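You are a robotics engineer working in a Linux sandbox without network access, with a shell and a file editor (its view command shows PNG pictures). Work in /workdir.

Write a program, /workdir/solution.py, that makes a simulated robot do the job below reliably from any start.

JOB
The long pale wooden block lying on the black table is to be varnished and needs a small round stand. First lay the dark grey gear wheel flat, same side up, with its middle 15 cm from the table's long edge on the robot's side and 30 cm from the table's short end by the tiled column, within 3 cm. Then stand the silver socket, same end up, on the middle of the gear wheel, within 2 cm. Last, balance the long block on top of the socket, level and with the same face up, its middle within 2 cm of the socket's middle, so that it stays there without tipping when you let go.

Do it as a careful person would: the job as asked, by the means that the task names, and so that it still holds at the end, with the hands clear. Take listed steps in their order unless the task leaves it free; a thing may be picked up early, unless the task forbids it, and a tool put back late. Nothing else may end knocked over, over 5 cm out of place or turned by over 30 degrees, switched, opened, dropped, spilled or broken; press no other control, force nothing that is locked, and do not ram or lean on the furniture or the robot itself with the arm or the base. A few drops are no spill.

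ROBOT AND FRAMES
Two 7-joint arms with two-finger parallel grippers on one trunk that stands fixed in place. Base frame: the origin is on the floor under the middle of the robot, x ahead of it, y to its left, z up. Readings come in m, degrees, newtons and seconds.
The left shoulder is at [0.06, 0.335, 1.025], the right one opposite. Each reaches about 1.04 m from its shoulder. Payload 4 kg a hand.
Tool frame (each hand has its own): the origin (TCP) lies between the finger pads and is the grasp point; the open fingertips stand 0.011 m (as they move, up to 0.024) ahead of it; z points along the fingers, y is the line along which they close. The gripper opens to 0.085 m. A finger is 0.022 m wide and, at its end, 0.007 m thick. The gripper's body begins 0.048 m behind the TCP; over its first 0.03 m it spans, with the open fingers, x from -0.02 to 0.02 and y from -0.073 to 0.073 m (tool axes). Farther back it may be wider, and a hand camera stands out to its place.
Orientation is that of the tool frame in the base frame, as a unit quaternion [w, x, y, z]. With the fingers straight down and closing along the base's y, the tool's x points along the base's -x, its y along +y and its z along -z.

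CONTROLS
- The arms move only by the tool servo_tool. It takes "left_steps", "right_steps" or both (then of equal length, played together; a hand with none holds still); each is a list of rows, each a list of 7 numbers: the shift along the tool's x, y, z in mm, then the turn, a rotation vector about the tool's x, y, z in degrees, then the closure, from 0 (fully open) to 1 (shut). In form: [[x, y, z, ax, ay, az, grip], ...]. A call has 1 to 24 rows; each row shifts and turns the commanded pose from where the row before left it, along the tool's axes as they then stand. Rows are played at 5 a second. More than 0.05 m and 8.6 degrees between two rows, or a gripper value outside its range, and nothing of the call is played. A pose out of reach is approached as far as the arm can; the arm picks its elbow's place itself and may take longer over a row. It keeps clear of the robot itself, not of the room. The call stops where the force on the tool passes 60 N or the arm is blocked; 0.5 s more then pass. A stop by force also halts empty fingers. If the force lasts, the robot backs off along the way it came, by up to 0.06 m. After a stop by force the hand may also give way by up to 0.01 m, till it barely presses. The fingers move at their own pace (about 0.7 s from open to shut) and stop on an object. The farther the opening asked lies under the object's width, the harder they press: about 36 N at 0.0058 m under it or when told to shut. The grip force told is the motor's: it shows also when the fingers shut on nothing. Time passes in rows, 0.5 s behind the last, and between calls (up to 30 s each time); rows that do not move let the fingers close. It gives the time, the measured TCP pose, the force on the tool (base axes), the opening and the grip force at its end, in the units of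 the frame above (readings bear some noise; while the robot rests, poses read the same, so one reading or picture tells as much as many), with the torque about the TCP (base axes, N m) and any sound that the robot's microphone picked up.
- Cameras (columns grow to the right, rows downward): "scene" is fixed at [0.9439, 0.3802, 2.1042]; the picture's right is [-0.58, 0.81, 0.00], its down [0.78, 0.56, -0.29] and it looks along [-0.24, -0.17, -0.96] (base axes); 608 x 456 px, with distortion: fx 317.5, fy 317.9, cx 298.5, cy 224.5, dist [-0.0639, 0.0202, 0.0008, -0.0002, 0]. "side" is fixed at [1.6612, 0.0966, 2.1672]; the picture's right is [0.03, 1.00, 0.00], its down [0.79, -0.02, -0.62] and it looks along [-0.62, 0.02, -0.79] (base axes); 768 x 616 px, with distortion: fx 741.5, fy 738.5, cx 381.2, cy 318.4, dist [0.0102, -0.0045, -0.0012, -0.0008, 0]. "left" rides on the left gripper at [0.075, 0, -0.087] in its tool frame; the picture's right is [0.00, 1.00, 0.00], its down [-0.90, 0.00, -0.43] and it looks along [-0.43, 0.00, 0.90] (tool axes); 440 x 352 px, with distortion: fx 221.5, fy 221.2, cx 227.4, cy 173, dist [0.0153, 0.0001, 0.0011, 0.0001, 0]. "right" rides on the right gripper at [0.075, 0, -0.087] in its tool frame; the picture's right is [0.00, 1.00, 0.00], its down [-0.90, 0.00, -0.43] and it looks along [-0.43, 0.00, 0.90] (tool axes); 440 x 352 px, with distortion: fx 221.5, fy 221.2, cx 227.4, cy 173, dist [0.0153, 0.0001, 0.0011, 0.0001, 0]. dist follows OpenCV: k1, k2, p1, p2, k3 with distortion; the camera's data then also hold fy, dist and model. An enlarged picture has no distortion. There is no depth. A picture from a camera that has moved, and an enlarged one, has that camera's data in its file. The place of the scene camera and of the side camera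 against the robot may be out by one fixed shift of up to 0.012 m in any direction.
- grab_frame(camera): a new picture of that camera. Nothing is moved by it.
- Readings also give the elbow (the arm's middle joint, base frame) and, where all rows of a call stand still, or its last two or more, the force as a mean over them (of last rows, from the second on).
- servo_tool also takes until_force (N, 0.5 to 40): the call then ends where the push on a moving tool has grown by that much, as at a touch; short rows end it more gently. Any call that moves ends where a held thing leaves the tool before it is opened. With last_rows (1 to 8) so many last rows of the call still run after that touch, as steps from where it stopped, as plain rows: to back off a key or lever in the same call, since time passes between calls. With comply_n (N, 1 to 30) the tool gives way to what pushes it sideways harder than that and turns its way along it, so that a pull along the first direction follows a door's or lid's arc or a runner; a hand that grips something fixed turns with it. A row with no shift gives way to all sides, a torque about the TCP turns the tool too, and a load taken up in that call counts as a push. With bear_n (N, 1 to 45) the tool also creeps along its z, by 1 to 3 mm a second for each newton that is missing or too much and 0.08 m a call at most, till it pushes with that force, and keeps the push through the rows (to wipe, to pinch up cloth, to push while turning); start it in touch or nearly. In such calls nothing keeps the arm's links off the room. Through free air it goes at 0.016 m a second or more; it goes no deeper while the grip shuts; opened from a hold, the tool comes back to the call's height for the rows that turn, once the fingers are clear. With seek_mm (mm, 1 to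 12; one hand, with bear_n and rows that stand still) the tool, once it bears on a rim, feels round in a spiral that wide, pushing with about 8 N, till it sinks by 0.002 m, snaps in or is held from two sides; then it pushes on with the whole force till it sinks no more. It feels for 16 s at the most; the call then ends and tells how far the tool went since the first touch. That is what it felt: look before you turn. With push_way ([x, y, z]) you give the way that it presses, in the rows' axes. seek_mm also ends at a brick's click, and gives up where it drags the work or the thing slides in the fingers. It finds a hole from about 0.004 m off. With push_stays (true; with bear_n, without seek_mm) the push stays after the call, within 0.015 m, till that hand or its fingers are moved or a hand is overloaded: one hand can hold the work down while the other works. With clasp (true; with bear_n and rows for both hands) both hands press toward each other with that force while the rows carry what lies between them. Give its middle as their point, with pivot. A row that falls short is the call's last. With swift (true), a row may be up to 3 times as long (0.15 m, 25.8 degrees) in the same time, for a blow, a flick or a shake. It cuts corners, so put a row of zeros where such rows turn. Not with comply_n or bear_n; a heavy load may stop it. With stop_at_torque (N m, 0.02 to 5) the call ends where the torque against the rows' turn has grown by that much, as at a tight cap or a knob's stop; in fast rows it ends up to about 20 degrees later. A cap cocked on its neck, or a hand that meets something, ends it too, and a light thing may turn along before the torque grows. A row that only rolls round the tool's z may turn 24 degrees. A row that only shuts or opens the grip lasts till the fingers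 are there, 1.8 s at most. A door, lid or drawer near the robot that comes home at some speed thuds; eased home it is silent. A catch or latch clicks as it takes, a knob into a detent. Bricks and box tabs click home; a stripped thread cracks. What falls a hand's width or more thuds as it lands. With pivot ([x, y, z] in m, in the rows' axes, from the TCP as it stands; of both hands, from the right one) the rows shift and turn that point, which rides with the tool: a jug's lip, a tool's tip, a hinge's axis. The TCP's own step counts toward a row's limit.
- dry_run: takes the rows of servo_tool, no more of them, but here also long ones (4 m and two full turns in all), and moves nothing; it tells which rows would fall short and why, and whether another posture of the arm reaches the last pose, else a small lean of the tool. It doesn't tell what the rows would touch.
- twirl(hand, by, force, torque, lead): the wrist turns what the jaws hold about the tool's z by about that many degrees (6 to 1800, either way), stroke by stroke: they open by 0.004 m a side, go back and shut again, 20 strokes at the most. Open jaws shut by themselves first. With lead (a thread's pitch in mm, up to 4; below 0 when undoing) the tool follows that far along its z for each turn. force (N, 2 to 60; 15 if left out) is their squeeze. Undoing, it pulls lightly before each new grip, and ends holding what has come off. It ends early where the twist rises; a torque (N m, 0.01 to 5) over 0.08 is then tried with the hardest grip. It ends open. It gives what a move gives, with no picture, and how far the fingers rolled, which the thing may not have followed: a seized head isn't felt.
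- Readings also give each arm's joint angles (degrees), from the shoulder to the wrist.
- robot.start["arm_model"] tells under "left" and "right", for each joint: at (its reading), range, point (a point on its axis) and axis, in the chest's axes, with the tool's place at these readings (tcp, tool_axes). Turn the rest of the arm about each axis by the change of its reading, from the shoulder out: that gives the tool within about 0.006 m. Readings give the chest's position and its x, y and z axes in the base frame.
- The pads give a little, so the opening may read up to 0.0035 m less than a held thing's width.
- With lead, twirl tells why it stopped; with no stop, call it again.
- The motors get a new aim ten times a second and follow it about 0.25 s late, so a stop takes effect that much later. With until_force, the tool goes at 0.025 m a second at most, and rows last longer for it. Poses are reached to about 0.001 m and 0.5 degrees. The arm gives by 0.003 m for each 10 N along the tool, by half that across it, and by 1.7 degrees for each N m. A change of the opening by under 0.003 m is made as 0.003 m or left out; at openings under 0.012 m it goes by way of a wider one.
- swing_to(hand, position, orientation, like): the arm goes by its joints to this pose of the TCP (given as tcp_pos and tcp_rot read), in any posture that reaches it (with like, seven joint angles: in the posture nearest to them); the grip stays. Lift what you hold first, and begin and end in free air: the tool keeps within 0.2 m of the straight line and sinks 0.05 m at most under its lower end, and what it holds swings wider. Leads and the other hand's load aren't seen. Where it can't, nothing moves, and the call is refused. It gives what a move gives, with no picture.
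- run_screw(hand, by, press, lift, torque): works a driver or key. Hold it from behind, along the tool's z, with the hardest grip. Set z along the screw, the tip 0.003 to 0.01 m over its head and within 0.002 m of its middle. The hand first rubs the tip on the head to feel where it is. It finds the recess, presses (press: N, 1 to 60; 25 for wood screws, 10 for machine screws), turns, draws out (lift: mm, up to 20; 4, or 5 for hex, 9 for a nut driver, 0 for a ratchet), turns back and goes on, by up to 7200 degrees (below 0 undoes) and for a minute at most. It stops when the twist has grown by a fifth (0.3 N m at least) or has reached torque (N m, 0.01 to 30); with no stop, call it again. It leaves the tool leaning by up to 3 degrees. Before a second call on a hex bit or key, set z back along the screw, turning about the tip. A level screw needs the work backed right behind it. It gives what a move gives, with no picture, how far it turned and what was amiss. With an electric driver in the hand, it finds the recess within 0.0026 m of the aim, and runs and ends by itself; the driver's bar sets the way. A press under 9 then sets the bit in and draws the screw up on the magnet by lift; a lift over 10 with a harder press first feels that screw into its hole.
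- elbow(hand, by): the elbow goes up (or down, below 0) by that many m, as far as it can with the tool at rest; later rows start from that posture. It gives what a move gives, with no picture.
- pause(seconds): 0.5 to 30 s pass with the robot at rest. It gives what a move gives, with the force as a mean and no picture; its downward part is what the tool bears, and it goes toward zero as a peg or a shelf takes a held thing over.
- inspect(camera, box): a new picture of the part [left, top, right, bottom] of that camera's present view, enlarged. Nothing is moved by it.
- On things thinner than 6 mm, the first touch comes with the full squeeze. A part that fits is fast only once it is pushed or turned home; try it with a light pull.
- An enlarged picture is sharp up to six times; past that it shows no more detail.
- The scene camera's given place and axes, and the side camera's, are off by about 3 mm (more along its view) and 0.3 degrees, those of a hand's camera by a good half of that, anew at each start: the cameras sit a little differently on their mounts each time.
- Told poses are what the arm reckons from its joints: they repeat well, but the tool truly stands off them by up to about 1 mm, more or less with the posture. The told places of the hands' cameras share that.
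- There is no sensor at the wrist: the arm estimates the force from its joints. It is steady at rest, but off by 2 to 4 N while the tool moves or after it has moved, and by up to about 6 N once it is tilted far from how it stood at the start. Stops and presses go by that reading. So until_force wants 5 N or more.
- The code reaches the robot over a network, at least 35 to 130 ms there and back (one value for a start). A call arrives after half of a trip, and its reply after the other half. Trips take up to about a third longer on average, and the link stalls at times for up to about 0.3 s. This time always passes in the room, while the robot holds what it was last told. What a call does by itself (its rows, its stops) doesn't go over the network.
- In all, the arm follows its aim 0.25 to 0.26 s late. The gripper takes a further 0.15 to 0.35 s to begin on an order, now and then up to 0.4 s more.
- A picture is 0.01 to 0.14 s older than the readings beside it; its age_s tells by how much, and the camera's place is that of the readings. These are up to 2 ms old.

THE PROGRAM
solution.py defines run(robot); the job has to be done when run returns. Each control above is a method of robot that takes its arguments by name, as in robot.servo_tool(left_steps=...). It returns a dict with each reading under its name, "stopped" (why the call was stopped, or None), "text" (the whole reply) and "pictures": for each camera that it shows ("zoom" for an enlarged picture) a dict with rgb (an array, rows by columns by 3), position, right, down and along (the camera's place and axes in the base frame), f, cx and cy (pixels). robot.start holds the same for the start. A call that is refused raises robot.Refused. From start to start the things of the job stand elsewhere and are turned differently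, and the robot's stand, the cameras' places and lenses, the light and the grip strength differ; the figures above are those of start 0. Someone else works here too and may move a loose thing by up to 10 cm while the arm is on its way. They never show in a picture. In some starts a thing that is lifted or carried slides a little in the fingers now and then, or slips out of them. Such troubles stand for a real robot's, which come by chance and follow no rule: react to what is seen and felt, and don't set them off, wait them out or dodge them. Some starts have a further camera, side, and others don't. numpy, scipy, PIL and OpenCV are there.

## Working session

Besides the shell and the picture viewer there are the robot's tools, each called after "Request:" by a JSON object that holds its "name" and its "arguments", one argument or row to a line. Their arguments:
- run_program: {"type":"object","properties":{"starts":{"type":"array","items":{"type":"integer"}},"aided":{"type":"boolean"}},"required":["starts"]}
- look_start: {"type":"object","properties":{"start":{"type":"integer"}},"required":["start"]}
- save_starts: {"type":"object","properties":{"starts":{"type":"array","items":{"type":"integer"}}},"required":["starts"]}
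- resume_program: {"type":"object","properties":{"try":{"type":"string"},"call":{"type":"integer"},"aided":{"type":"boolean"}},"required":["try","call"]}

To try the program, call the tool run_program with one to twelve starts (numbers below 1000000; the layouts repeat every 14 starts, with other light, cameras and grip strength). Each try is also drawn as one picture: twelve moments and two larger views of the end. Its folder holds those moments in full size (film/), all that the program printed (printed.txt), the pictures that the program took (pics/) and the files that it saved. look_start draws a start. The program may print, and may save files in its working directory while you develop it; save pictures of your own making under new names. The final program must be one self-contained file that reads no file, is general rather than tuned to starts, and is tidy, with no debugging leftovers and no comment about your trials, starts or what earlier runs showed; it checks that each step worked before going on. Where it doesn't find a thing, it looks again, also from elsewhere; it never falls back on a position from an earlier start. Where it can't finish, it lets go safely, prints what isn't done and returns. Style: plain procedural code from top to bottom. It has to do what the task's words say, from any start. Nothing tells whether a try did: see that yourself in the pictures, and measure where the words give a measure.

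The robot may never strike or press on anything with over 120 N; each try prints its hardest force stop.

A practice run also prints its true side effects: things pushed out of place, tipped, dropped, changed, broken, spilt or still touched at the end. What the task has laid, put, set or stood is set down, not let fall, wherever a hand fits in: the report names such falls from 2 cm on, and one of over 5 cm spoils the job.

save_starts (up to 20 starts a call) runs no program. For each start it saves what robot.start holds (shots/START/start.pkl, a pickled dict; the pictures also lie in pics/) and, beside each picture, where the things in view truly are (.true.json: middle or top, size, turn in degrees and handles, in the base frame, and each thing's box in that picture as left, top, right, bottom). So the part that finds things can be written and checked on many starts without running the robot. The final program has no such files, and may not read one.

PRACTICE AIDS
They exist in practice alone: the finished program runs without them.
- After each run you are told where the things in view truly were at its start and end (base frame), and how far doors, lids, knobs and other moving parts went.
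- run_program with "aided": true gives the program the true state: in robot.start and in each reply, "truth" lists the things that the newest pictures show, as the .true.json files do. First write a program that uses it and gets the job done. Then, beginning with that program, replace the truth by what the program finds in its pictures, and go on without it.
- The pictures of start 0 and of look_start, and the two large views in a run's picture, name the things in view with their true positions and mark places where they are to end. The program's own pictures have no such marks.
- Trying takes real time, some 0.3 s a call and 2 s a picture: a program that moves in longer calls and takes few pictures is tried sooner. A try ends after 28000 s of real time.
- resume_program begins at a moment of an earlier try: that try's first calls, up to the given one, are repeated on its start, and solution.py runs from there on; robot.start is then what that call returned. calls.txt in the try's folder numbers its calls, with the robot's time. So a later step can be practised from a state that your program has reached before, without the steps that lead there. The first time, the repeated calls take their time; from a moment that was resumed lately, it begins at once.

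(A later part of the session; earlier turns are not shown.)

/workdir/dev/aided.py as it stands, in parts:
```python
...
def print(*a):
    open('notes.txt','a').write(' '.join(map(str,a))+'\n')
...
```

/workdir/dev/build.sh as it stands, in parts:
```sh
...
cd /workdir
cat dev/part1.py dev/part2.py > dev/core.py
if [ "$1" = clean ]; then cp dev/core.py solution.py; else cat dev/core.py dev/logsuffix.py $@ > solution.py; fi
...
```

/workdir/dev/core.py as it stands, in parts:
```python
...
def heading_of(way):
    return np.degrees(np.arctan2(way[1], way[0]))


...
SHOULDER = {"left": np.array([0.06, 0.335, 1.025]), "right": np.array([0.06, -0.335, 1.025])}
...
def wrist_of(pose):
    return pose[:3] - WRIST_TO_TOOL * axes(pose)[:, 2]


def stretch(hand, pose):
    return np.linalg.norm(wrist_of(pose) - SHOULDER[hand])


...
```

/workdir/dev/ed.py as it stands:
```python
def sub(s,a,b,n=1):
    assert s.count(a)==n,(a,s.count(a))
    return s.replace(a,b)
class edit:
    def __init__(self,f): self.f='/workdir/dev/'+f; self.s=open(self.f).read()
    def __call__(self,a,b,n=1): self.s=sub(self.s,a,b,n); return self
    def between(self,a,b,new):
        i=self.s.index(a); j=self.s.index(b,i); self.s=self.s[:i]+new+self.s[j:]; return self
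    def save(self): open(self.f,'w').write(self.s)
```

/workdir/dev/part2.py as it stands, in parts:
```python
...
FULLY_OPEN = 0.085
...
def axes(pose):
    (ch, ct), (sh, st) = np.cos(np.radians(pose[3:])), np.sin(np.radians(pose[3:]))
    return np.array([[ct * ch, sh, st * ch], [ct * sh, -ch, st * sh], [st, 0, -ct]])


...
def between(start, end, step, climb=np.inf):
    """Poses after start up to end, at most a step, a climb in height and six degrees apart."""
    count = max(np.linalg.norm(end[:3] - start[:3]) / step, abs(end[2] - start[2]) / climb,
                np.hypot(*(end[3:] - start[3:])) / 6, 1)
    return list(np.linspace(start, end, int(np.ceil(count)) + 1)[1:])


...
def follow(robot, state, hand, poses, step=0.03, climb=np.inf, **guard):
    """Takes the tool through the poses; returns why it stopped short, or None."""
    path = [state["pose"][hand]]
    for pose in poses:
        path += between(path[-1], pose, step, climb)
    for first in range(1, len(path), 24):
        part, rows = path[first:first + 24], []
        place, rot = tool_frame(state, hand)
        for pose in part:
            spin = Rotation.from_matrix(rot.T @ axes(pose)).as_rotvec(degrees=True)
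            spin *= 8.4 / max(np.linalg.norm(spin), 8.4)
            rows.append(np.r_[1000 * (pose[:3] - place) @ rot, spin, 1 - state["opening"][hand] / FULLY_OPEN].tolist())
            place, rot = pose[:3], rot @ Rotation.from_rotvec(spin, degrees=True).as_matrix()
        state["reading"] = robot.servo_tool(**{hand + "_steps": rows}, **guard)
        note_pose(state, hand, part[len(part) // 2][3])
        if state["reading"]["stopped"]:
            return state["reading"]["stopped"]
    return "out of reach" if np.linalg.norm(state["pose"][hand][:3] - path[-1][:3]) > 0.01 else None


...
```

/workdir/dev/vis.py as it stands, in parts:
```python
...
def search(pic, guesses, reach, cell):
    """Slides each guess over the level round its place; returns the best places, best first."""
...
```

```bash
cd /workdir/dev && python3 - <<'E'
from ed import *
e=edit('part2.py')
e.between('''            spin = Rotation.from_matrix(rot.T @ axes(pose))''','''        state["reading"] = robot.servo_tool(**{hand + "_steps": rows}''','''            shift, spin = pose[:3] - place, Rotation.from_matrix(rot.T @ axes(pose)).as_rotvec(degrees=True)
            shift *= 0.049 / max(np.linalg.norm(shift), 0.049)
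            spin *= 8.4 / max(np.linalg.norm(spin), 8.4)
            rows.append(np.r_[1000 * shift @ rot, spin, 1 - state["opening"][hand] / FULLY_OPEN].tolist())
            place, rot = place + shift, rot @ Rotation.from_rotvec(spin, degrees=True).as_matrix()
''')
e.save()
E
cd ..; for s in 136 141; do grep -A125 "TIP" runs/019_start$s/notes.txt | grep -v "ease_posture\|(call.*\(grab\|inspect\)\|settle \|> \|fit " | cut -c1-250 | head -64; echo; done
```

```text
  91.7 TIP [0.7643 -0.2149 0.836 -59.5 55.]
  99.6 - follow(right, [[0.6291 -0.2327 0.9188 50.1 0.], [0.7643 -0.2149 0.916 -59.5 55.], [0.7643 -0.2149 0.836 -59.5 55.]], 0.0150) = None at [0.7635 -0.2149 0.8359 -59.4 55.] w=0.0381 gf=43.6 F=[0.8, 2.4, -1.8] J=[47, 76, 51, 52, 7, 60, -93] psi=-
 101.0 - set_opening(right, 0.0850) = None w=0.0853 gf=0.1 [0.0s]
 102.8 - follow(right, [[0.7643 -0.2149 0.926 -59.5 55.]], 0.0150) = None at [0.7646 -0.215 0.9266 -59.4 55.] w=0.0853 gf=0.1 F=[-0.3, 2.8, 0.1] J=[47, 68, 52, 51, 9, 65, -88] psi=-46 lb=66 [0.0s]
 103.8   - follow(right, [[0.7646 -0.215 0.98 -59.4 55.]]) = None at [0.7644 -0.2149 0.9793 -59.3 55.] w=0.0853 gf=0.0 F=[1.6, 3.4, -0.5] J=[46, 65, 52, 47, 10, 70, -84] psi=-45 lb=70 [0.0s]
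 107.5   - follow(right, [[0.4 -0.335 1.06 0. 0.]], 0.0400) = None at [0.3994 -0.3328 1.0614 0. 0.1146] w=0.0853 gf=0.1 F=[0.9, -0.6, 0.7] J=[27, 4, 30, 100, -2, 76, 4] psi=-3 lb=76 [0.0s]
 109.0   - follow(right, [[0.42 -0.1793 1.1 0. 0.]], 0.0400) = None at [0.4213 -0.179 1.0989 0. 0.] w=0.0853 gf=0.0 F=[0.4, 0.2, -0.5] J=[42, 11, 24, 85, -4, 85, -18] psi=-6 lb=85 [0.0s]
 113.3   - follow(right, [[0.4 -0.335 1.06 0. 0.]], 0.0400) = None at [0.3995 -0.3351 1.06 0.1146 0.0003] w=0.0853 gf=0.1 F=[0.9, 0.3, 1.9] J=[-7, 5, -6, 99, 0, 76, 1] psi=1 lb=76 [0.0s]
 113.3   - confirm(block([0.5249 0.0338 0.825] hd 87.5 up [0. 0. 1.] match=0.95 outline=0.95 details=0.93), 0.0150) = block([0.5256 0.031 0.825] hd 87.4 up [0. 0. 1.] match=0.95 outline=0.93 details=0.93)  [0.0s]
 113.3   - confirm(gear([0.6375 -0.1303 0.813] hd 3.0 up [0. 0. 1.] match=0.85 outline=0.99 details=0.96 measured=1.00), 0.0150) = gear([0.6375 -0.1303 0.813] hd 3.5 up [0. 0. 1.] match=0.90 outline=1.00 details=0.90 measured=1.00)  [0.0s]
 113.3   - confirm(socket([0.7643 -0.2149 0.819] hd 0.0 up [0. 0. 1.] ), 0.0150) = None  [0.0s]
 113.3   - find_socket([0.7643 -0.2149 0.819], 0.1700) = socket([0.7659 -0.2076 0.819] hd 0.0 up [-0.52 0.85 0.] match=0.73 outline=0.87 details=0.00)  [0.5s]
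 113.3   - find_socket([0.8769 -0.2876 0.8], 0.1700) = socket([0.7663 -0.2075 0.819] hd 0.0 up [-0.52 0.86 0.] match=0.71 outline=0.89 details=0.00)  [0.4s]
 113.3   - find_socket([0.6269 -0.2887 0.8], 0.1700) = socket([0.7661 -0.2076 0.819] hd 0.0 up [-0.51 0.86 0.] match=0.75 outline=0.82 details=0.00)  [0.5s]
 113.3   - find_socket([0.8757 -0.0076 0.8], 0.1700) = None  [0.4s]
 113.3   - find_socket([0.6257 -0.0087 0.8], 0.1700) = None  [0.5s]
 113.3   - find_socket([0.8745 0.2724 0.8], 0.1700) = None  [0.4s]
 113.3   - find_socket([0.6245 0.2713 0.8], 0.1700) = None  [0.4s]
 113.3   - find_socket([0.8732 0.5724 0.8], 0.1700) = socket([0.9686 0.5314 0.819] hd 0.0 up [-0.82 0.57 0.] match=0.45 outline=0.61 details=0.00)  [0.4s]
 113.3   - find_socket([0.6232 0.5713 0.8], 0.1700) = None  [0.4s]
 113.3 < survey() = None sander([0.8775 0.1568 0.8175] hd 88.0 up [0. 0. 1.] match=0.96); block([0.5249 0.0338 0.825] hd 87.5 up [0. 0. 1.] match=0.95 outline=0.95 details=0.93); gear([0.6375 -0.1303 0.813] hd 3.0 up [0. 0. 1.] match=0.85 outline=0.9
 113.3   - choose_plan(socket) = plan(right socket goal=False open=0.068 grasp=[0.7649 -0.2052 0.8305 121.2 -20.] place=[0.8116 0.0213 0.8218 70. 70.] cost=18.3 off=[0.0013 -0. 0.0117])  [0.7s]
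 125.4   - follow(right, [[0.3995 -0.3351 1.06 0.1146 0.0003], [0.7332 -0.1814 0.98 121.2 -20.], [0.7472 -0.1759 0.9245 121.2 -20.]], 0.0350) = None at [0.7479 -0.1764 0.9241 121. -20.3] w=0.0853 gf=0.0 F=[0.8, 0.7, -0.6] J=[16, 62, -19, 33, 37, 86, 
 125.4     - find_socket([0.7663 -0.2075 0.819], 0.0300) = socket([0.7637 -0.2099 0.819] hd 0.0 up [-0.46 0.89 0.] match=0.51 outline=0.71 details=0.69)  [0.1s]
 125.4   < look_again() = True  [0.1s]
 125.4   - choose_plan(socket) = plan(right socket goal=False open=0.068 grasp=[0.7624 -0.2074 0.8305 117.5 -20.] place=[0.8116 0.0213 0.8218 70. 70.] cost=18.6 off=[0.0013 -0. 0.0117])  [0.7s]
 128.2     - follow(right, [[0.7545 -0.1923 0.8775 117.5 -20.]], 0.0150) = None at [0.7541 -0.1925 0.8768 117.8 -19.7] w=0.0679 gf=0.0 F=[-0.8, 1.3, 0.7] J=[15, 64, -18, 36, 36, 82, 90] psi=18 lb=78 [0.0s]
 128.2     - confirm(socket([0.7637 -0.2099 0.819] hd 0.0 up [-0.46 0.89 0.] match=0.51 outline=0.71 details=0.69 measured=1.00), 0.0100) = socket([0.7631 -0.2102 0.819] hd 0.0 up [-0.52 0.85 0.] match=0.47 outline=0.87 details=0.90 measured=1.00)  [
 131.1     - follow(right, [[0.7618 -0.2078 0.8305 117.5 -20.]], 0.0050) = None at [0.7625 -0.2084 0.8316 117.3 -20.1] w=0.0679 gf=0.1 F=[-1.3, 1.0, 0.8] J=[13, 67, -19, 38, 39, 77, 88] psi=19 lb=73 [0.0s]
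 131.1     - confirm(socket([0.7631 -0.2102 0.819] hd 0.0 up [-0.52 0.85 0.] match=0.47 outline=0.87 details=0.90 measured=1.00), 0.0120) = socket([0.7625 -0.2103 0.819] hd 0.0 up [-0.52 0.86 0.] match=0.62 outline=0.94 details=0.97 measured=1.00)  [
 132.9     - set_opening(right, 0.0000) = None w=0.0375 gf=44.3 [0.0s]
 132.9   < close_in() = True  [0.1s]
 132.9 < pick_up() = plan(right socket goal=False open=0.068 grasp=[0.7624 -0.2074 0.8305 117.5 -20.] place=[0.8116 0.0213 0.8218 70. 70.] cost=18.6 off=[0.0013 -0. 0.0117])  [1.7s]
 140.0     - follow(right, route19 [0.7624 -0.2075 0.8507 117.3 -20.1]..[0.8116 0.0213 0.8428 70. 70.] zmax 0.851 zmin 0.843, 0.0210, 0.0025) = None at [0.8114 0.0223 0.8428 70. 70.3] w=0.0375 gf=44.1 F=[1.5, -2.7, -4.3] J=[-12, 88, -64, 51, -10, 32,
 140.0       (call 92 stopped: stopped in row 19 (right hand): the force on the tool changed by as much as was asked; the commanded pose now lies on the row's line, as far along as the tool got | )
 144.4     - follow(right, [[0.8116 0.0213 0.8068 70. 70.]], 0.0015) = hand): the force on the tool changed by as much as was asked at [0.8115 0.0223 0.8213 70.1 69.7] w=0.0375 gf=43.4 F=[0.4, -2.8, 0.9] J=[-12, 90, -64, 50, -10, 33, 95] psi=67 lb=32
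 144.4   < set_down() = True  [0.5s]
 145.8   - set_opening(right, 0.0680) = None w=0.0679 gf=0.2 [0.0s]
 148.4   - follow(right, [[0.8044 0.0015 0.8671 70. 70.], [0.7972 -0.0184 0.9124 70. 70.]], 0.0120) = None at [0.7969 -0.0198 0.9124 70. 69.9] w=0.0679 gf=0.2 F=[2.0, -0.6, -2.4] J=[-18, 80, -64, 59, -11, 33, 90] psi=63 lb=33 [0.0s]
 148.4     - find_socket([0.8154 0.0331 0.8185], 0.0300) = socket([0.8169 0.0334 0.819] hd 0.0 up [0. 0. 1.] match=0.76 outline=1.00 details=0.95)  [0.0s]
 148.4   < look_again() = True  [0.0s]
 148.4 < deliver() = None  [0.5s]
 150.1   - follow(right, [[0.7969 -0.0198 0.98 70. 69.9]]) = None at [0.7968 -0.0195 0.9797 70.1 70.3] w=0.0679 gf=0.1 F=[0.7, -1.9, -2.3] J=[-18, 74, -64, 58, -12, 36, 84] psi=60 lb=36 [0.0s]
 154.3   - follow(right, [[0.4 -0.335 1.06 0. 0.]], 0.0400) = None at [0.3988 -0.335 1.0599 0. 0.2292] w=0.0849 gf=0.1 F=[0.6, 0.6, 0.3] J=[-8, 5, -8, 99, 1, 76, 0] psi=1 lb=76 [0.0s]
 154.3   - confirm(block([0.5249 0.0338 0.825] hd 87.5 up [0. 0. 1.] match=0.95 outline=0.95 details=0.93), 0.0150) = block([0.5257 0.031 0.825] hd 87.5 up [0. 0. 1.] match=0.95 outline=0.94 details=0.92)  [0.0s]
 154.3   - confirm(gear([0.6375 -0.1303 0.813] hd 3.0 up [0. 0. 1.] match=0.85 outline=0.99 details=0.96 measured=1.00), 0.0150) = gear([0.6375 -0.1303 0.813] hd 3.5 up [0. 0. 1.] match=0.89 outline=0.99 details=0.93 measured=1.00)  [0.0s]
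 154.3   - confirm(socket([0.8169 0.0334 0.819] hd 0.0 up [0. 0. 1.] match=0.76 outline=1.00 details=0.95 measured=1.00), 0.0150) = socket([0.8152 0.0338 0.819] hd 0.0 up [0. 0. 1.] match=0.89 outline=0.97 details=0.96 measured=1.00)  [0.0s]
 154.3 < survey() = None sander([0.8775 0.1568 0.8175] hd 88.0 up [0. 0. 1.] match=0.96); block([0.5249 0.0338 0.825] hd 87.5 up [0. 0. 1.] match=0.95 outline=0.95 details=0.93); gear([0.6375 -0.1303 0.813] hd 3.0 up [0. 0. 1.] match=0.85 outline=0.9
 154.3   - choose_plan(socket) = plan(left socket goal=True open=0.068 grasp=[0.8129 0.0341 0.8305 -10. 30.] place=[0.634 -0.1283 0.8565 -30. 30.] cost=5.2 off=[-0.0022 0. 0.012])  [0.5s]
 159.9   - follow(left, [[0.3942 0.3993 1.06 -0.1146 0.], [0.7712 0.0415 0.98 -10. 30.], [0.7712 0.0415 0.9212 -10. 30.]], 0.0350) = None at [0.7722 0.0415 0.9206 -10. 29.9] w=0.0853 gf=0.0 F=[-1.6, -0.6, -0.7] J=[21, 50, -9, 60, 21, 43, -27] psi=-8 
 159.9     - find_socket([0.8169 0.0334 0.819], 0.0300) = socket([0.8156 0.0313 0.819] hd 0.0 up [0. 0. 1.] match=0.71 outline=0.99 details=0.84)  [0.0s]
 159.9   < look_again() = True  [0.1s]
 159.9   - choose_plan(socket) = plan(left socket goal=True open=0.068 grasp=[0.8116 0.032 0.8305 -10. 30.] place=[0.634 -0.1283 0.8565 -30. 30.] cost=5.1 off=[-0.0022 0. 0.012])  [0.4s]
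 162.9     - follow(left, [[0.7907 0.0357 0.8758 -10. 30.]], 0.0150) = None at [0.7896 0.0371 0.8771 -10. 29.9] w=0.0685 gf=0.0 F=[-1.5, -0.7, 0.8] J=[21, 56, -9, 57, 22, 40, -28] psi=-9 lb=39 [0.0s]
 162.9     - confirm(socket([0.8156 0.0313 0.819] hd 0.0 up [0. 0. 1.] match=0.71 outline=0.99 details=0.84 measured=1.00), 0.0100) = socket([0.8156 0.0311 0.819] hd 0.0 up [0. 0. 1.] match=0.88 outline=0.99 details=0.98 measured=1.00)  [0.0s]
 166.8     - follow(left, [[0.8116 0.0318 0.8305 -10. 30.]], 0.0050) = None at [0.812 0.032 0.8297 -9.9 30.1] w=0.0685 gf=0.0 F=[-2.0, -1.6, 1.2] J=[21, 62, -8, 52, 22, 38, -28] psi=-9 lb=37 [0.0s]
 166.8     - confirm(socket([0.8156 0.0311 0.819] hd 0.0 up [0. 0. 1.] match=0.88 outline=0.99 details=0.98 measured=1.00), 0.0120) = socket([0.8158 0.031 0.819] hd 0.0 up [0. 0. 1.] match=0.74 outline=0.96 details=0.91 measured=1.00)  [0.0s]
 169.0     - set_opening(left, 0.0000) = None w=0.0384 gf=44.2 [0.0s]
 169.0   < close_in() = True  [0.1s]
 169.0 < pick_up() = plan(left socket goal=True open=0.068 grasp=[0.8116 0.032 0.8305 -10. 30.] place=[0.634 -0.1283 0.8565 -30. 30.] cost=5.1 off=[-0.0022 0. 0.012])  [1.1s]
 177.0     - follow(left, route13 [0.8116 0.0316 0.8505 -9.8 30.2]..[0.6257 -0.0427 0.8765 -30. 30.] zmax 0.877 zmin 0.851, 0.0210, 0.0025) = None at [0.6255 -0.0421 0.8763 -30.3 30.3] w=0.0384 gf=43.8 F=[-2.0, 0.2, -0.6] J=[27, 42, -12, 88, 26, 22, 
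 177.0       - find_gear([0.6375 -0.1303 0.813], 0.0300) = gear([0.6371 -0.132 0.813] hd 3.0 up [0. 0. 1.] match=0.85 outline=1.00 details=0.98)  [0.0s]
 177.0     < look_again() = True  [0.1s]

  85.5 TIP [0.7148 -0.0181 0.836 -18. 55.]
  92.0 - follow(right, [[0.6189 -0.2194 0.9195 50.1 -0.2562], [0.7148 -0.0181 0.916 -18. 55.], [0.7148 -0.0181 0.836 -18. 55.]], 0.0150) = None at [0.7151 -0.0176 0.8364 -18.3 55.1] w=0.0376 gf=33.2 F=[-0.3, -0.2, 1.5] J=[71, 70, 56, 81, 1, 20, -74] 
  93.6 - set_opening(right, 0.0850) = None w=0.0851 gf=0.0 [0.0s]
  95.6 - follow(right, [[0.7148 -0.0181 0.926 -18. 55.]], 0.0150) = None at [0.7151 -0.0178 0.9262 -18.3 55.1] w=0.0851 gf=0.1 F=[0.2, 0.2, 2.7] J=[70, 60, 55, 79, 8, 26, -71] psi=-45 lb=27 [0.0s]
  96.5   - follow(right, [[0.7151 -0.0178 0.98 -18.3 55.1]]) = None at [0.7154 -0.0182 0.9801 -17.8 54.5] w=0.0851 gf=0.0 F=[-0.8, 0.9, 1.9] J=[69, 54, 54, 77, 9, 32, -67] psi=-42 lb=32 [0.0s]
 100.3   - follow(right, [[0.4 -0.335 1.06 0. 0.]], 0.0400) = None at [0.3992 -0.334 1.0581 0.1141 0.4582] w=0.0851 gf=0.0 F=[-0.2, 0.0, 0.6] J=[34, 4, 38, 101, -2, 76, 4] psi=-4 lb=75 [0.0s]
 101.8   - follow(right, [[0.42 -0.1773 1.1 0. 0.]], 0.0400) = None at [0.4214 -0.177 1.1007 0.1144 0.1144] w=0.0851 gf=0.0 F=[0.2, 0.0, 0.3] J=[49, 11, 33, 85, -6, 85, -16] psi=-9 lb=85 [0.0s]
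 106.6   - follow(right, [[0.4 -0.335 1.06 0. 0.]], 0.0400) = None at [0.3997 -0.3354 1.0599 0.1145 -0.1145] w=0.0851 gf=0.1 F=[0.6, 0.2, 0.6] J=[-8, 5, -8, 99, 1, 76, 0] psi=1 lb=76 [0.0s]
 106.6   - confirm(block([0.6197 0.1915 0.825] hd 89.0 up [0. 0. 1.] match=0.94 outline=0.97 details=0.96), 0.0150) = block([0.6249 0.1866 0.825] hd 89.0 up [0. 0. 1.] match=0.94 outline=0.96 details=0.96)  [0.0s]
 106.6   - confirm(gear([0.6353 -0.1244 0.813] hd 11.0 up [0. 0. 1.] match=0.87 outline=1.00 details=0.97 measured=1.00), 0.0150) = gear([0.6353 -0.1245 0.813] hd 11.0 up [0. 0. 1.] match=0.91 outline=1.00 details=0.93 measured=1.00)  [0.0s]
 106.6   - confirm(socket([0.7148 -0.0181 0.819] hd 0.0 up [0. 0. 1.] ), 0.0150) = None  [0.0s]
 106.6   - find_socket([0.7148 -0.0181 0.819], 0.1700) = socket([0.7182 -0.0129 0.819] hd 0.0 up [0.37 0.93 0.] match=0.62 outline=0.74 details=0.00)  [0.6s]
 106.6   - find_socket([0.6232 -0.0055 0.8], 0.1700) = socket([0.7153 -0.0129 0.819] hd 0.0 up [-0.92 0.39 0.] match=0.58 outline=0.68 details=0.00)  [0.5s]
 106.6   - find_socket([0.8732 -0.0022 0.8], 0.1700) = socket([0.7169 -0.0147 0.819] hd 0.0 up [0.34 0.94 0.] match=0.61 outline=0.76 details=0.00)  [0.4s]
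 106.6   - find_socket([0.6269 -0.2855 0.8], 0.1700) = socket([0.4889 -0.4375 0.819] hd 0.0 up [-0.99 0.16 0.] match=0.46 outline=0.62 details=0.00)  [0.5s]
 106.6   - find_socket([0.6196 0.2745 0.8], 0.1700) = None  [0.5s]
 106.6   - find_socket([0.8769 -0.2822 0.8], 0.1700) = None  [0.4s]
 106.6   - find_socket([0.8695 0.2777 0.8], 0.1700) = None  [0.4s]
 106.6   - find_socket([0.6156 0.5744 0.8], 0.1700) = None  [0.4s]
 106.6   - find_socket([0.8656 0.5777 0.8], 0.1700) = None  [0.4s]
 106.6 < survey() = None sander([0.8784 0.1561 0.8175] hd 88.0 up [0. 0. 1.] match=0.96); block([0.6197 0.1915 0.825] hd 89.0 up [0. 0. 1.] match=0.94 outline=0.97 details=0.96); gear([0.6353 -0.1244 0.813] hd 11.0 up [0. 0. 1.] match=0.87 outline=1.
 106.6   - choose_plan(socket) = plan(left socket goal=False open=0.068 grasp=[0.7181 -0.0101 0.8305 92. -20.] place=[0.8019 0.033 0.8218 20. 70.] cost=36.2 off=[0.0013 0. 0.0117])  [0.8s]
 117.0   - follow(left, [[0.3936 0.4001 1.0599 0.1149 -0.1149], [0.6978 0.0301 0.98 92. -20.], [0.7169 0.0241 0.9245 92. -20.]], 0.0350) = None at [0.7166 0.024 0.9253 92.1 -20.1] w=0.0851 gf=0.1 F=[-1.2, 0.2, -0.2] J=[17, 61, 1, 32, -20, 81, -107] p
 117.0     - find_socket([0.7182 -0.0129 0.819], 0.0300) = socket([0.7126 -0.015 0.819] hd 0.0 up [0.93 -0.37 0.] match=0.58 outline=0.84 details=0.00)  [0.1s]
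 117.0   < look_again() = True  [0.2s]
 117.0   - choose_plan(socket) = plan(left socket goal=False open=0.068 grasp=[0.7107 -0.0142 0.8302 -21.7 15.] place=[0.7107 0.0364 0.8302 -20. 15.] cost=43.4 off=[-0.0009 0. 0.0113])  [0.7s]
 120.3   - follow(left, [[0.6975 0.03 0.98 92.1 -20.1], [0.6866 -0.0046 0.98 -21.7 15.], [0.6866 -0.0046 0.9268 -21.7 15.]], 0.0350) = out of reach at [0.6935 0.0255 0.9782 75. -14.9] w=0.0851 gf=0.0 F=[1.3, 0.7, -0.6] J=[19, 69, 3, 2, -18, 107, -99]
 120.3 < pick_up() = None  [1.7s]
 121.4   - follow(left, [[0.6652 0.0356 0.98 75. -14.9]]) = None at [0.6656 0.0357 0.9794 75.1 -15.] w=0.0851 gf=0.1 F=[0.2, 0.5, 0.2] J=[20, 56, 3, 31, -17, 92, -94] psi=0 lb=92 [0.0s]
 125.4   - follow(left, [[0.3937 0.4 1.06 0. 0.]], 0.0400) = None at [0.3949 0.3998 1.0614 0.1149 0.3439] w=0.0851 gf=0.1 F=[-0.2, 0.1, -0.5] J=[-12, 5, 0, 99, 0, 76, 12] psi=-0 lb=76 [0.0s]
 125.4   - confirm(block([0.6197 0.1915 0.825] hd 89.0 up [0. 0. 1.] match=0.94 outline=0.97 details=0.96), 0.0150) = block([0.6249 0.1867 0.825] hd 88.9 up [0. 0. 1.] match=0.94 outline=0.96 details=0.96)  [0.0s]
 125.4   - confirm(gear([0.6353 -0.1244 0.813] hd 11.0 up [0. 0. 1.] match=0.87 outline=1.00 details=0.97 measured=1.00), 0.0150) = gear([0.6353 -0.1245 0.813] hd 11.0 up [0. 0. 1.] match=0.91 outline=1.00 details=0.93 measured=1.00)  [0.0s]
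 125.4   - confirm(socket([0.7126 -0.015 0.819] hd 0.0 up [0.93 -0.37 0.] match=0.58 outline=0.84 details=0.00 measured=1.00), 0.0150) = socket([0.7152 -0.0128 0.819] hd 0.0 up [0.92 -0.38 0.] match=0.65 outline=0.78 details=0.00 measured=1.00)  [0.1
 125.4 < survey() = None sander([0.8784 0.1561 0.8175] hd 88.0 up [0. 0. 1.] match=0.96); block([0.6197 0.1915 0.825] hd 89.0 up [0. 0. 1.] match=0.94 outline=0.97 details=0.96); gear([0.6353 -0.1244 0.813] hd 11.0 up [0. 0. 1.] match=0.87 outline=1.
 125.4   - choose_plan(socket) = plan(right socket goal=False open=0.068 grasp=[0.7116 -0.0175 0.8305 68.3 20.] place=[0.7611 -0.0251 0.8305 30. 20.] cost=44.4 off=[-0.0013 0. 0.0117])  [0.9s]
 130.7   - follow(right, [[0.3997 -0.3354 1.0599 0.1145 -0.1145], [0.699 -0.0493 0.98 68.3 20.], [0.699 -0.0493 0.9245 68.3 20.]], 0.0350) = None at [0.6998 -0.0489 0.9259 68.1 20.2] w=0.0851 gf=0.2 F=[0.5, 0.3, -0.8] J=[7, 53, -26, 54, 6, 63, 45] ps
 130.7     - find_socket([0.7126 -0.015 0.819], 0.0300) = socket([0.7151 -0.0106 0.819] hd 0.0 up [0.37 0.93 0.] match=0.67 outline=0.85 details=0.00)  [0.1s]
 130.7   < look_again() = True  [0.1s]
 130.7   - choose_plan(socket) = plan(left socket goal=False open=0.068 grasp=[0.715 -0.0078 0.8305 92.3 -20.] place=[0.8019 0.033 0.8218 20. 70.] cost=37.2 off=[0.0013 -0. 0.0117])  [0.8s]
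 132.7   - follow(right, [[0.6998 -0.0489 0.98 68.1 20.2]]) = None at [0.6992 -0.0484 0.9801 68.1 20.2] w=0.0851 gf=0.1 F=[0.5, 0.4, -1.0] J=[8, 51, -26, 47, 6, 71, 44] psi=23 lb=71 [0.0s]
 135.6   - follow(right, [[0.4 -0.335 1.06 0. 0.]], 0.0400) = None at [0.4006 -0.337 1.0598 0. 0.3438] w=0.0851 gf=0.0 F=[1.0, -0.8, -0.1] J=[-7, 5, -6, 99, 0, 76, 1] psi=1 lb=76 [0.0s]
 140.8   - follow(left, [[0.3949 0.3998 1.0614 0.1149 0.3439], [0.6993 0.0308 0.98 92.3 -20.], [0.7136 0.0263 0.9245 92.3 -20.]], 0.0350) = None at [0.7107 0.0259 0.9227 92.1 -19.7] w=0.0851 gf=0.0 F=[0.0, -0.8, 0.3] J=[18, 60, 6, 34, -24, 81, -105] 
 140.8     - find_socket([0.7151 -0.0106 0.819], 0.0300) = socket([0.7127 -0.0157 0.819] hd 0.0 up [-0.93 0.38 0.] match=0.59 outline=0.82 details=0.00)  [0.1s]
 140.8   < look_again() = True  [0.1s]
 140.8   - choose_plan(socket) = plan(right socket goal=False open=0.068 grasp=[0.7102 -0.0147 0.8305 157.7 -20.] place=[0.8087 0.0262 0.8218 70. 70.] cost=20.0 off=[0.0013 -0. 0.0117])  [0.7s]
 142.7   - follow(left, [[0.6964 0.0304 0.98 92.1 -19.7]]) = None at [0.6965 0.0304 0.9796 92.1 -19.6] w=0.0851 gf=0.1 F=[-0.2, -0.2, -0.9] J=[19, 56, 6, 32, -24, 86, -107] psi=3 lb=85 [0.0s]
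 146.5   - follow(left, [[0.3937 0.4 1.06 0. 0.]], 0.0400) = None at [0.3939 0.3999 1.0606 0.0001 -0.1146] w=0.0851 gf=0.1 F=[1.2, -0.3, 0.2] J=[-12, 5, 0, 99, 0, 77, 12] psi=-0 lb=76 [0.0s]
 154.5   - follow(right, [[0.4006 -0.337 1.0598 0. 0.3438], [0.6785 -0.0017 0.98 157.7 -20.], [0.6785 -0.0017 0.9245 157.7 -20.]], 0.0350) = None at [0.6787 -0.0021 0.9242 157.8 -20.] w=0.0851 gf=0.1 F=[0.5, -0.2, 2.1] J=[24, 55, -30, 50, 44, 74, 106
 154.5     - find_socket([0.7127 -0.0157 0.819], 0.0300) = socket([0.7124 -0.0155 0.819] hd 0.0 up [-0.93 0.38 0.] match=0.64 outline=0.76 details=0.97)  [0.1s]
 154.5   < look_again() = True  [0.2s]
 154.5   - choose_plan(socket) = plan(right socket goal=False open=0.068 grasp=[0.7098 -0.0144 0.8305 157.8 -20.] place=[0.8087 0.0262 0.8218 70. 70.] cost=18.5 off=[0.0013 0. 0.0117])  [0.7s]
 157.7     - follow(right, [[0.694 -0.008 0.8775 157.8 -20.]], 0.0150) = None at [0.6942 -0.0073 0.8787 157.8 -19.8] w=0.0684 gf=0.1 F=[-0.1, -0.4, 1.5] J=[23, 59, -29, 51, 45, 69, 105] psi=27 lb=62 [0.0s]
 157.7     - confirm(socket([0.7124 -0.0155 0.819] hd 0.0 up [-0.93 0.38 0.] match=0.64 outline=0.76 details=0.97 measured=1.00), 0.0100) = socket([0.7127 -0.0155 0.819] hd 0.0 up [-0.93 0.38 0.] match=0.68 outline=0.81 details=0.97 measured=1.00)  [
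 160.6     - follow(right, [[0.7101 -0.0144 0.8305 157.8 -20.]], 0.0050) = None at [0.7103 -0.0152 0.8293 157.7 -20.3] w=0.0684 gf=0.1 F=[-0.7, 0.7, 1.5] J=[22, 63, -29, 51, 48, 65, 104] psi=28 lb=57 [0.0s]
 160.6     - confirm(socket([0.7127 -0.0155 0.819] hd 0.0 up [-0.93 0.38 0.] match=0.68 outline=0.81 details=0.97 measured=1.00), 0.0120) = socket([0.7129 -0.0153 0.819] hd 0.0 up [-0.92 0.38 0.] match=0.58 outline=0.88 details=0.93 measured=1.00)  [
 162.7     - set_opening(right, 0.0000) = None w=0.0372 gf=33.4 [0.0s]
 162.7   < close_in() = True  [0.1s]
 162.7 < pick_up() = plan(right socket goal=False open=0.068 grasp=[0.7098 -0.0144 0.8305 157.8 -20.] place=[0.8087 0.0262 0.8218 70. 70.] cost=18.5 off=[0.0013 0. 0.0117])  [3.8s]
 170.8     - follow(right, route23 [0.7102 -0.0151 0.8506 157.8 -20.3]..[0.8087 0.0262 0.8426 70. 70.] zmax 0.851 zmin 0.843, 0.0210, 0.0025) = None at [0.8081 0.0263 0.8431 70. 69.8] w=0.0372 gf=33.7 F=[1.5, -0.9, -2.3] J=[-13, 89, -68, 52, -4, 31, 
 170.8       (call 112 stopped: stopped in row 17 (right hand): the force on the tool changed by as much as was asked; the commanded pose now lies on the row's line, as far along as the tool got | )
 174.9     - follow(right, [[0.8087 0.0262 0.8068 70. 70.]], 0.0015) = hand): the force on the tool changed by as much as was asked at [0.8084 0.0261 0.823 70.1 70.2] w=0.0372 gf=33.9 F=[2.2, -0.5, 0.8] J=[-12, 92, -69, 51, -3, 31, 92] psi=72 lb=31 [
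 174.9   < set_down() = True  [0.5s]
 176.1   - set_opening(right, 0.0680) = None w=0.0688 gf=0.1 [0.0s]
 178.6   - follow(right, [[0.8015 0.0063 0.8671 70. 70.], [0.7943 -0.0135 0.9124 70. 70.]], 0.0120) = None at [0.7925 -0.0103 0.9113 70.3 70.1] w=0.0688 gf=0.0 F=[2.2, -0.3, -0.5] J=[-18, 82, -68, 59, -4, 32, 86] psi=67 lb=32 [0.0s]
```

```bash
cd /workdir/dev && cat > psi.py <<'E'
import glob,re,sys; sys.path.insert(0,'/workdir/dev')
from core import *
np.set_printoptions(suppress=True,precision=2,linewidth=200)
D=[]
for R in glob.glob('/workdir/runs/01[489]_*')+glob.glob('/workdir/runs/02*'):
    try: L=open(R+'/notes.txt').read().split('\n')
    except: continue
    for l in L:
        m=re.search(r'follow\((left|right),.* at \[(.*?)\] w=.*psi=(-?\d+)',l)
        if m and float(l[:6])>32:
            p=np.array(m[2].split(),float); h=m[1]
            roll=p[3]-heading_of(wrist_of(p)-SHOULDER[h])
            D.append([h=='left',roll,p[4],int(m[3]),stretch(h,p),p[2]])
D=np.array(D,float); print(len(D))
r,t,psi=D[:,1],np.radians(D[:,2]),D[:,3]
for name,A in (('a',np.c_[r,r*np.sin(t)]),('b',np.c_[r,r*np.sin(t),D[:,0],1-D[:,0]])):
    c=np.linalg.lstsq(A,psi,rcond=None)[0]; res=psi-A@c
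    print(name,c,res.std(),np.percentile(res,[0,0.5,2,98,99.5,100]))
c=np.array([0.25,0.55]); res=psi-np.c_[r,r*np.sin(t)]@c
for k in np.argsort(-np.abs(res))[:25]: print(D[k],res[k].round())
E
python3 psi.py
```

```text
1156
a [0.21 0.37] 11.695771329315772 [-41.43 -32.4  -18.11  29.19  34.2   36.99]
b [ 0.14  0.5  -8.4   8.58] 8.652226664663837 [-30.99 -21.29 -15.52  21.7   25.69  27.74]
[  0.   -59.68  44.9    7.     0.7    0.91] 45.0
[  0.   -61.87  30.5   12.     0.68   0.91] 45.0
[  0.   -59.17  44.9    6.     0.7    0.91] 44.0
[  0.   -59.91  29.7   12.     0.69   0.87] 43.0
[  0.   -59.78  45.1    5.     0.7    0.91] 43.0
[  0.   -58.06  44.9    6.     0.7    0.87] 43.0
[  0.   -57.58  44.7    6.     0.7    0.87] 43.0
[  0.   -56.56  45.1    6.     0.71   0.82] 42.0
[  1.   102.23  20.3    3.     0.71   1.01] -42.0
[  0.   -58.97  30.    11.     0.69   0.82] 42.0
[  0.   -58.64  45.4    4.     0.66   0.98] 42.0
[  0.   -58.32  29.8   11.     0.71   0.98] 42.0
[  0.   -59.17  29.7   10.     0.7    0.91] 41.0
[  0.   -56.89  30.    11.     0.71   0.87] 41.0
[  0.   -58.73  45.7    3.     0.65   0.9 ] 41.0
[  0.   -58.48  29.9   10.     0.71   0.91] 41.0
[  1.   100.9   20.3    4.     0.72   0.91] -40.0
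[  1.   101.36  20.     4.     0.71   1.01] -40.0
[  0.   -69.02  45.1   -4.     0.56   0.98] 40.0
[ 1.   98.11 19.7   3.    0.7   0.84] -40.0
[  0.   -49.98  30.2   13.     0.58   0.98] 39.0
[  0.   -57.03  45.7    2.     0.66   0.85] 39.0
[  0.   -68.88  44.9   -6.     0.54   0.91] 38.0
[  0.   -50.03  30.1   11.     0.55   0.9 ] 37.0
[  1.    94.58 -14.9  -27.     0.74   0.98] -37.0
```

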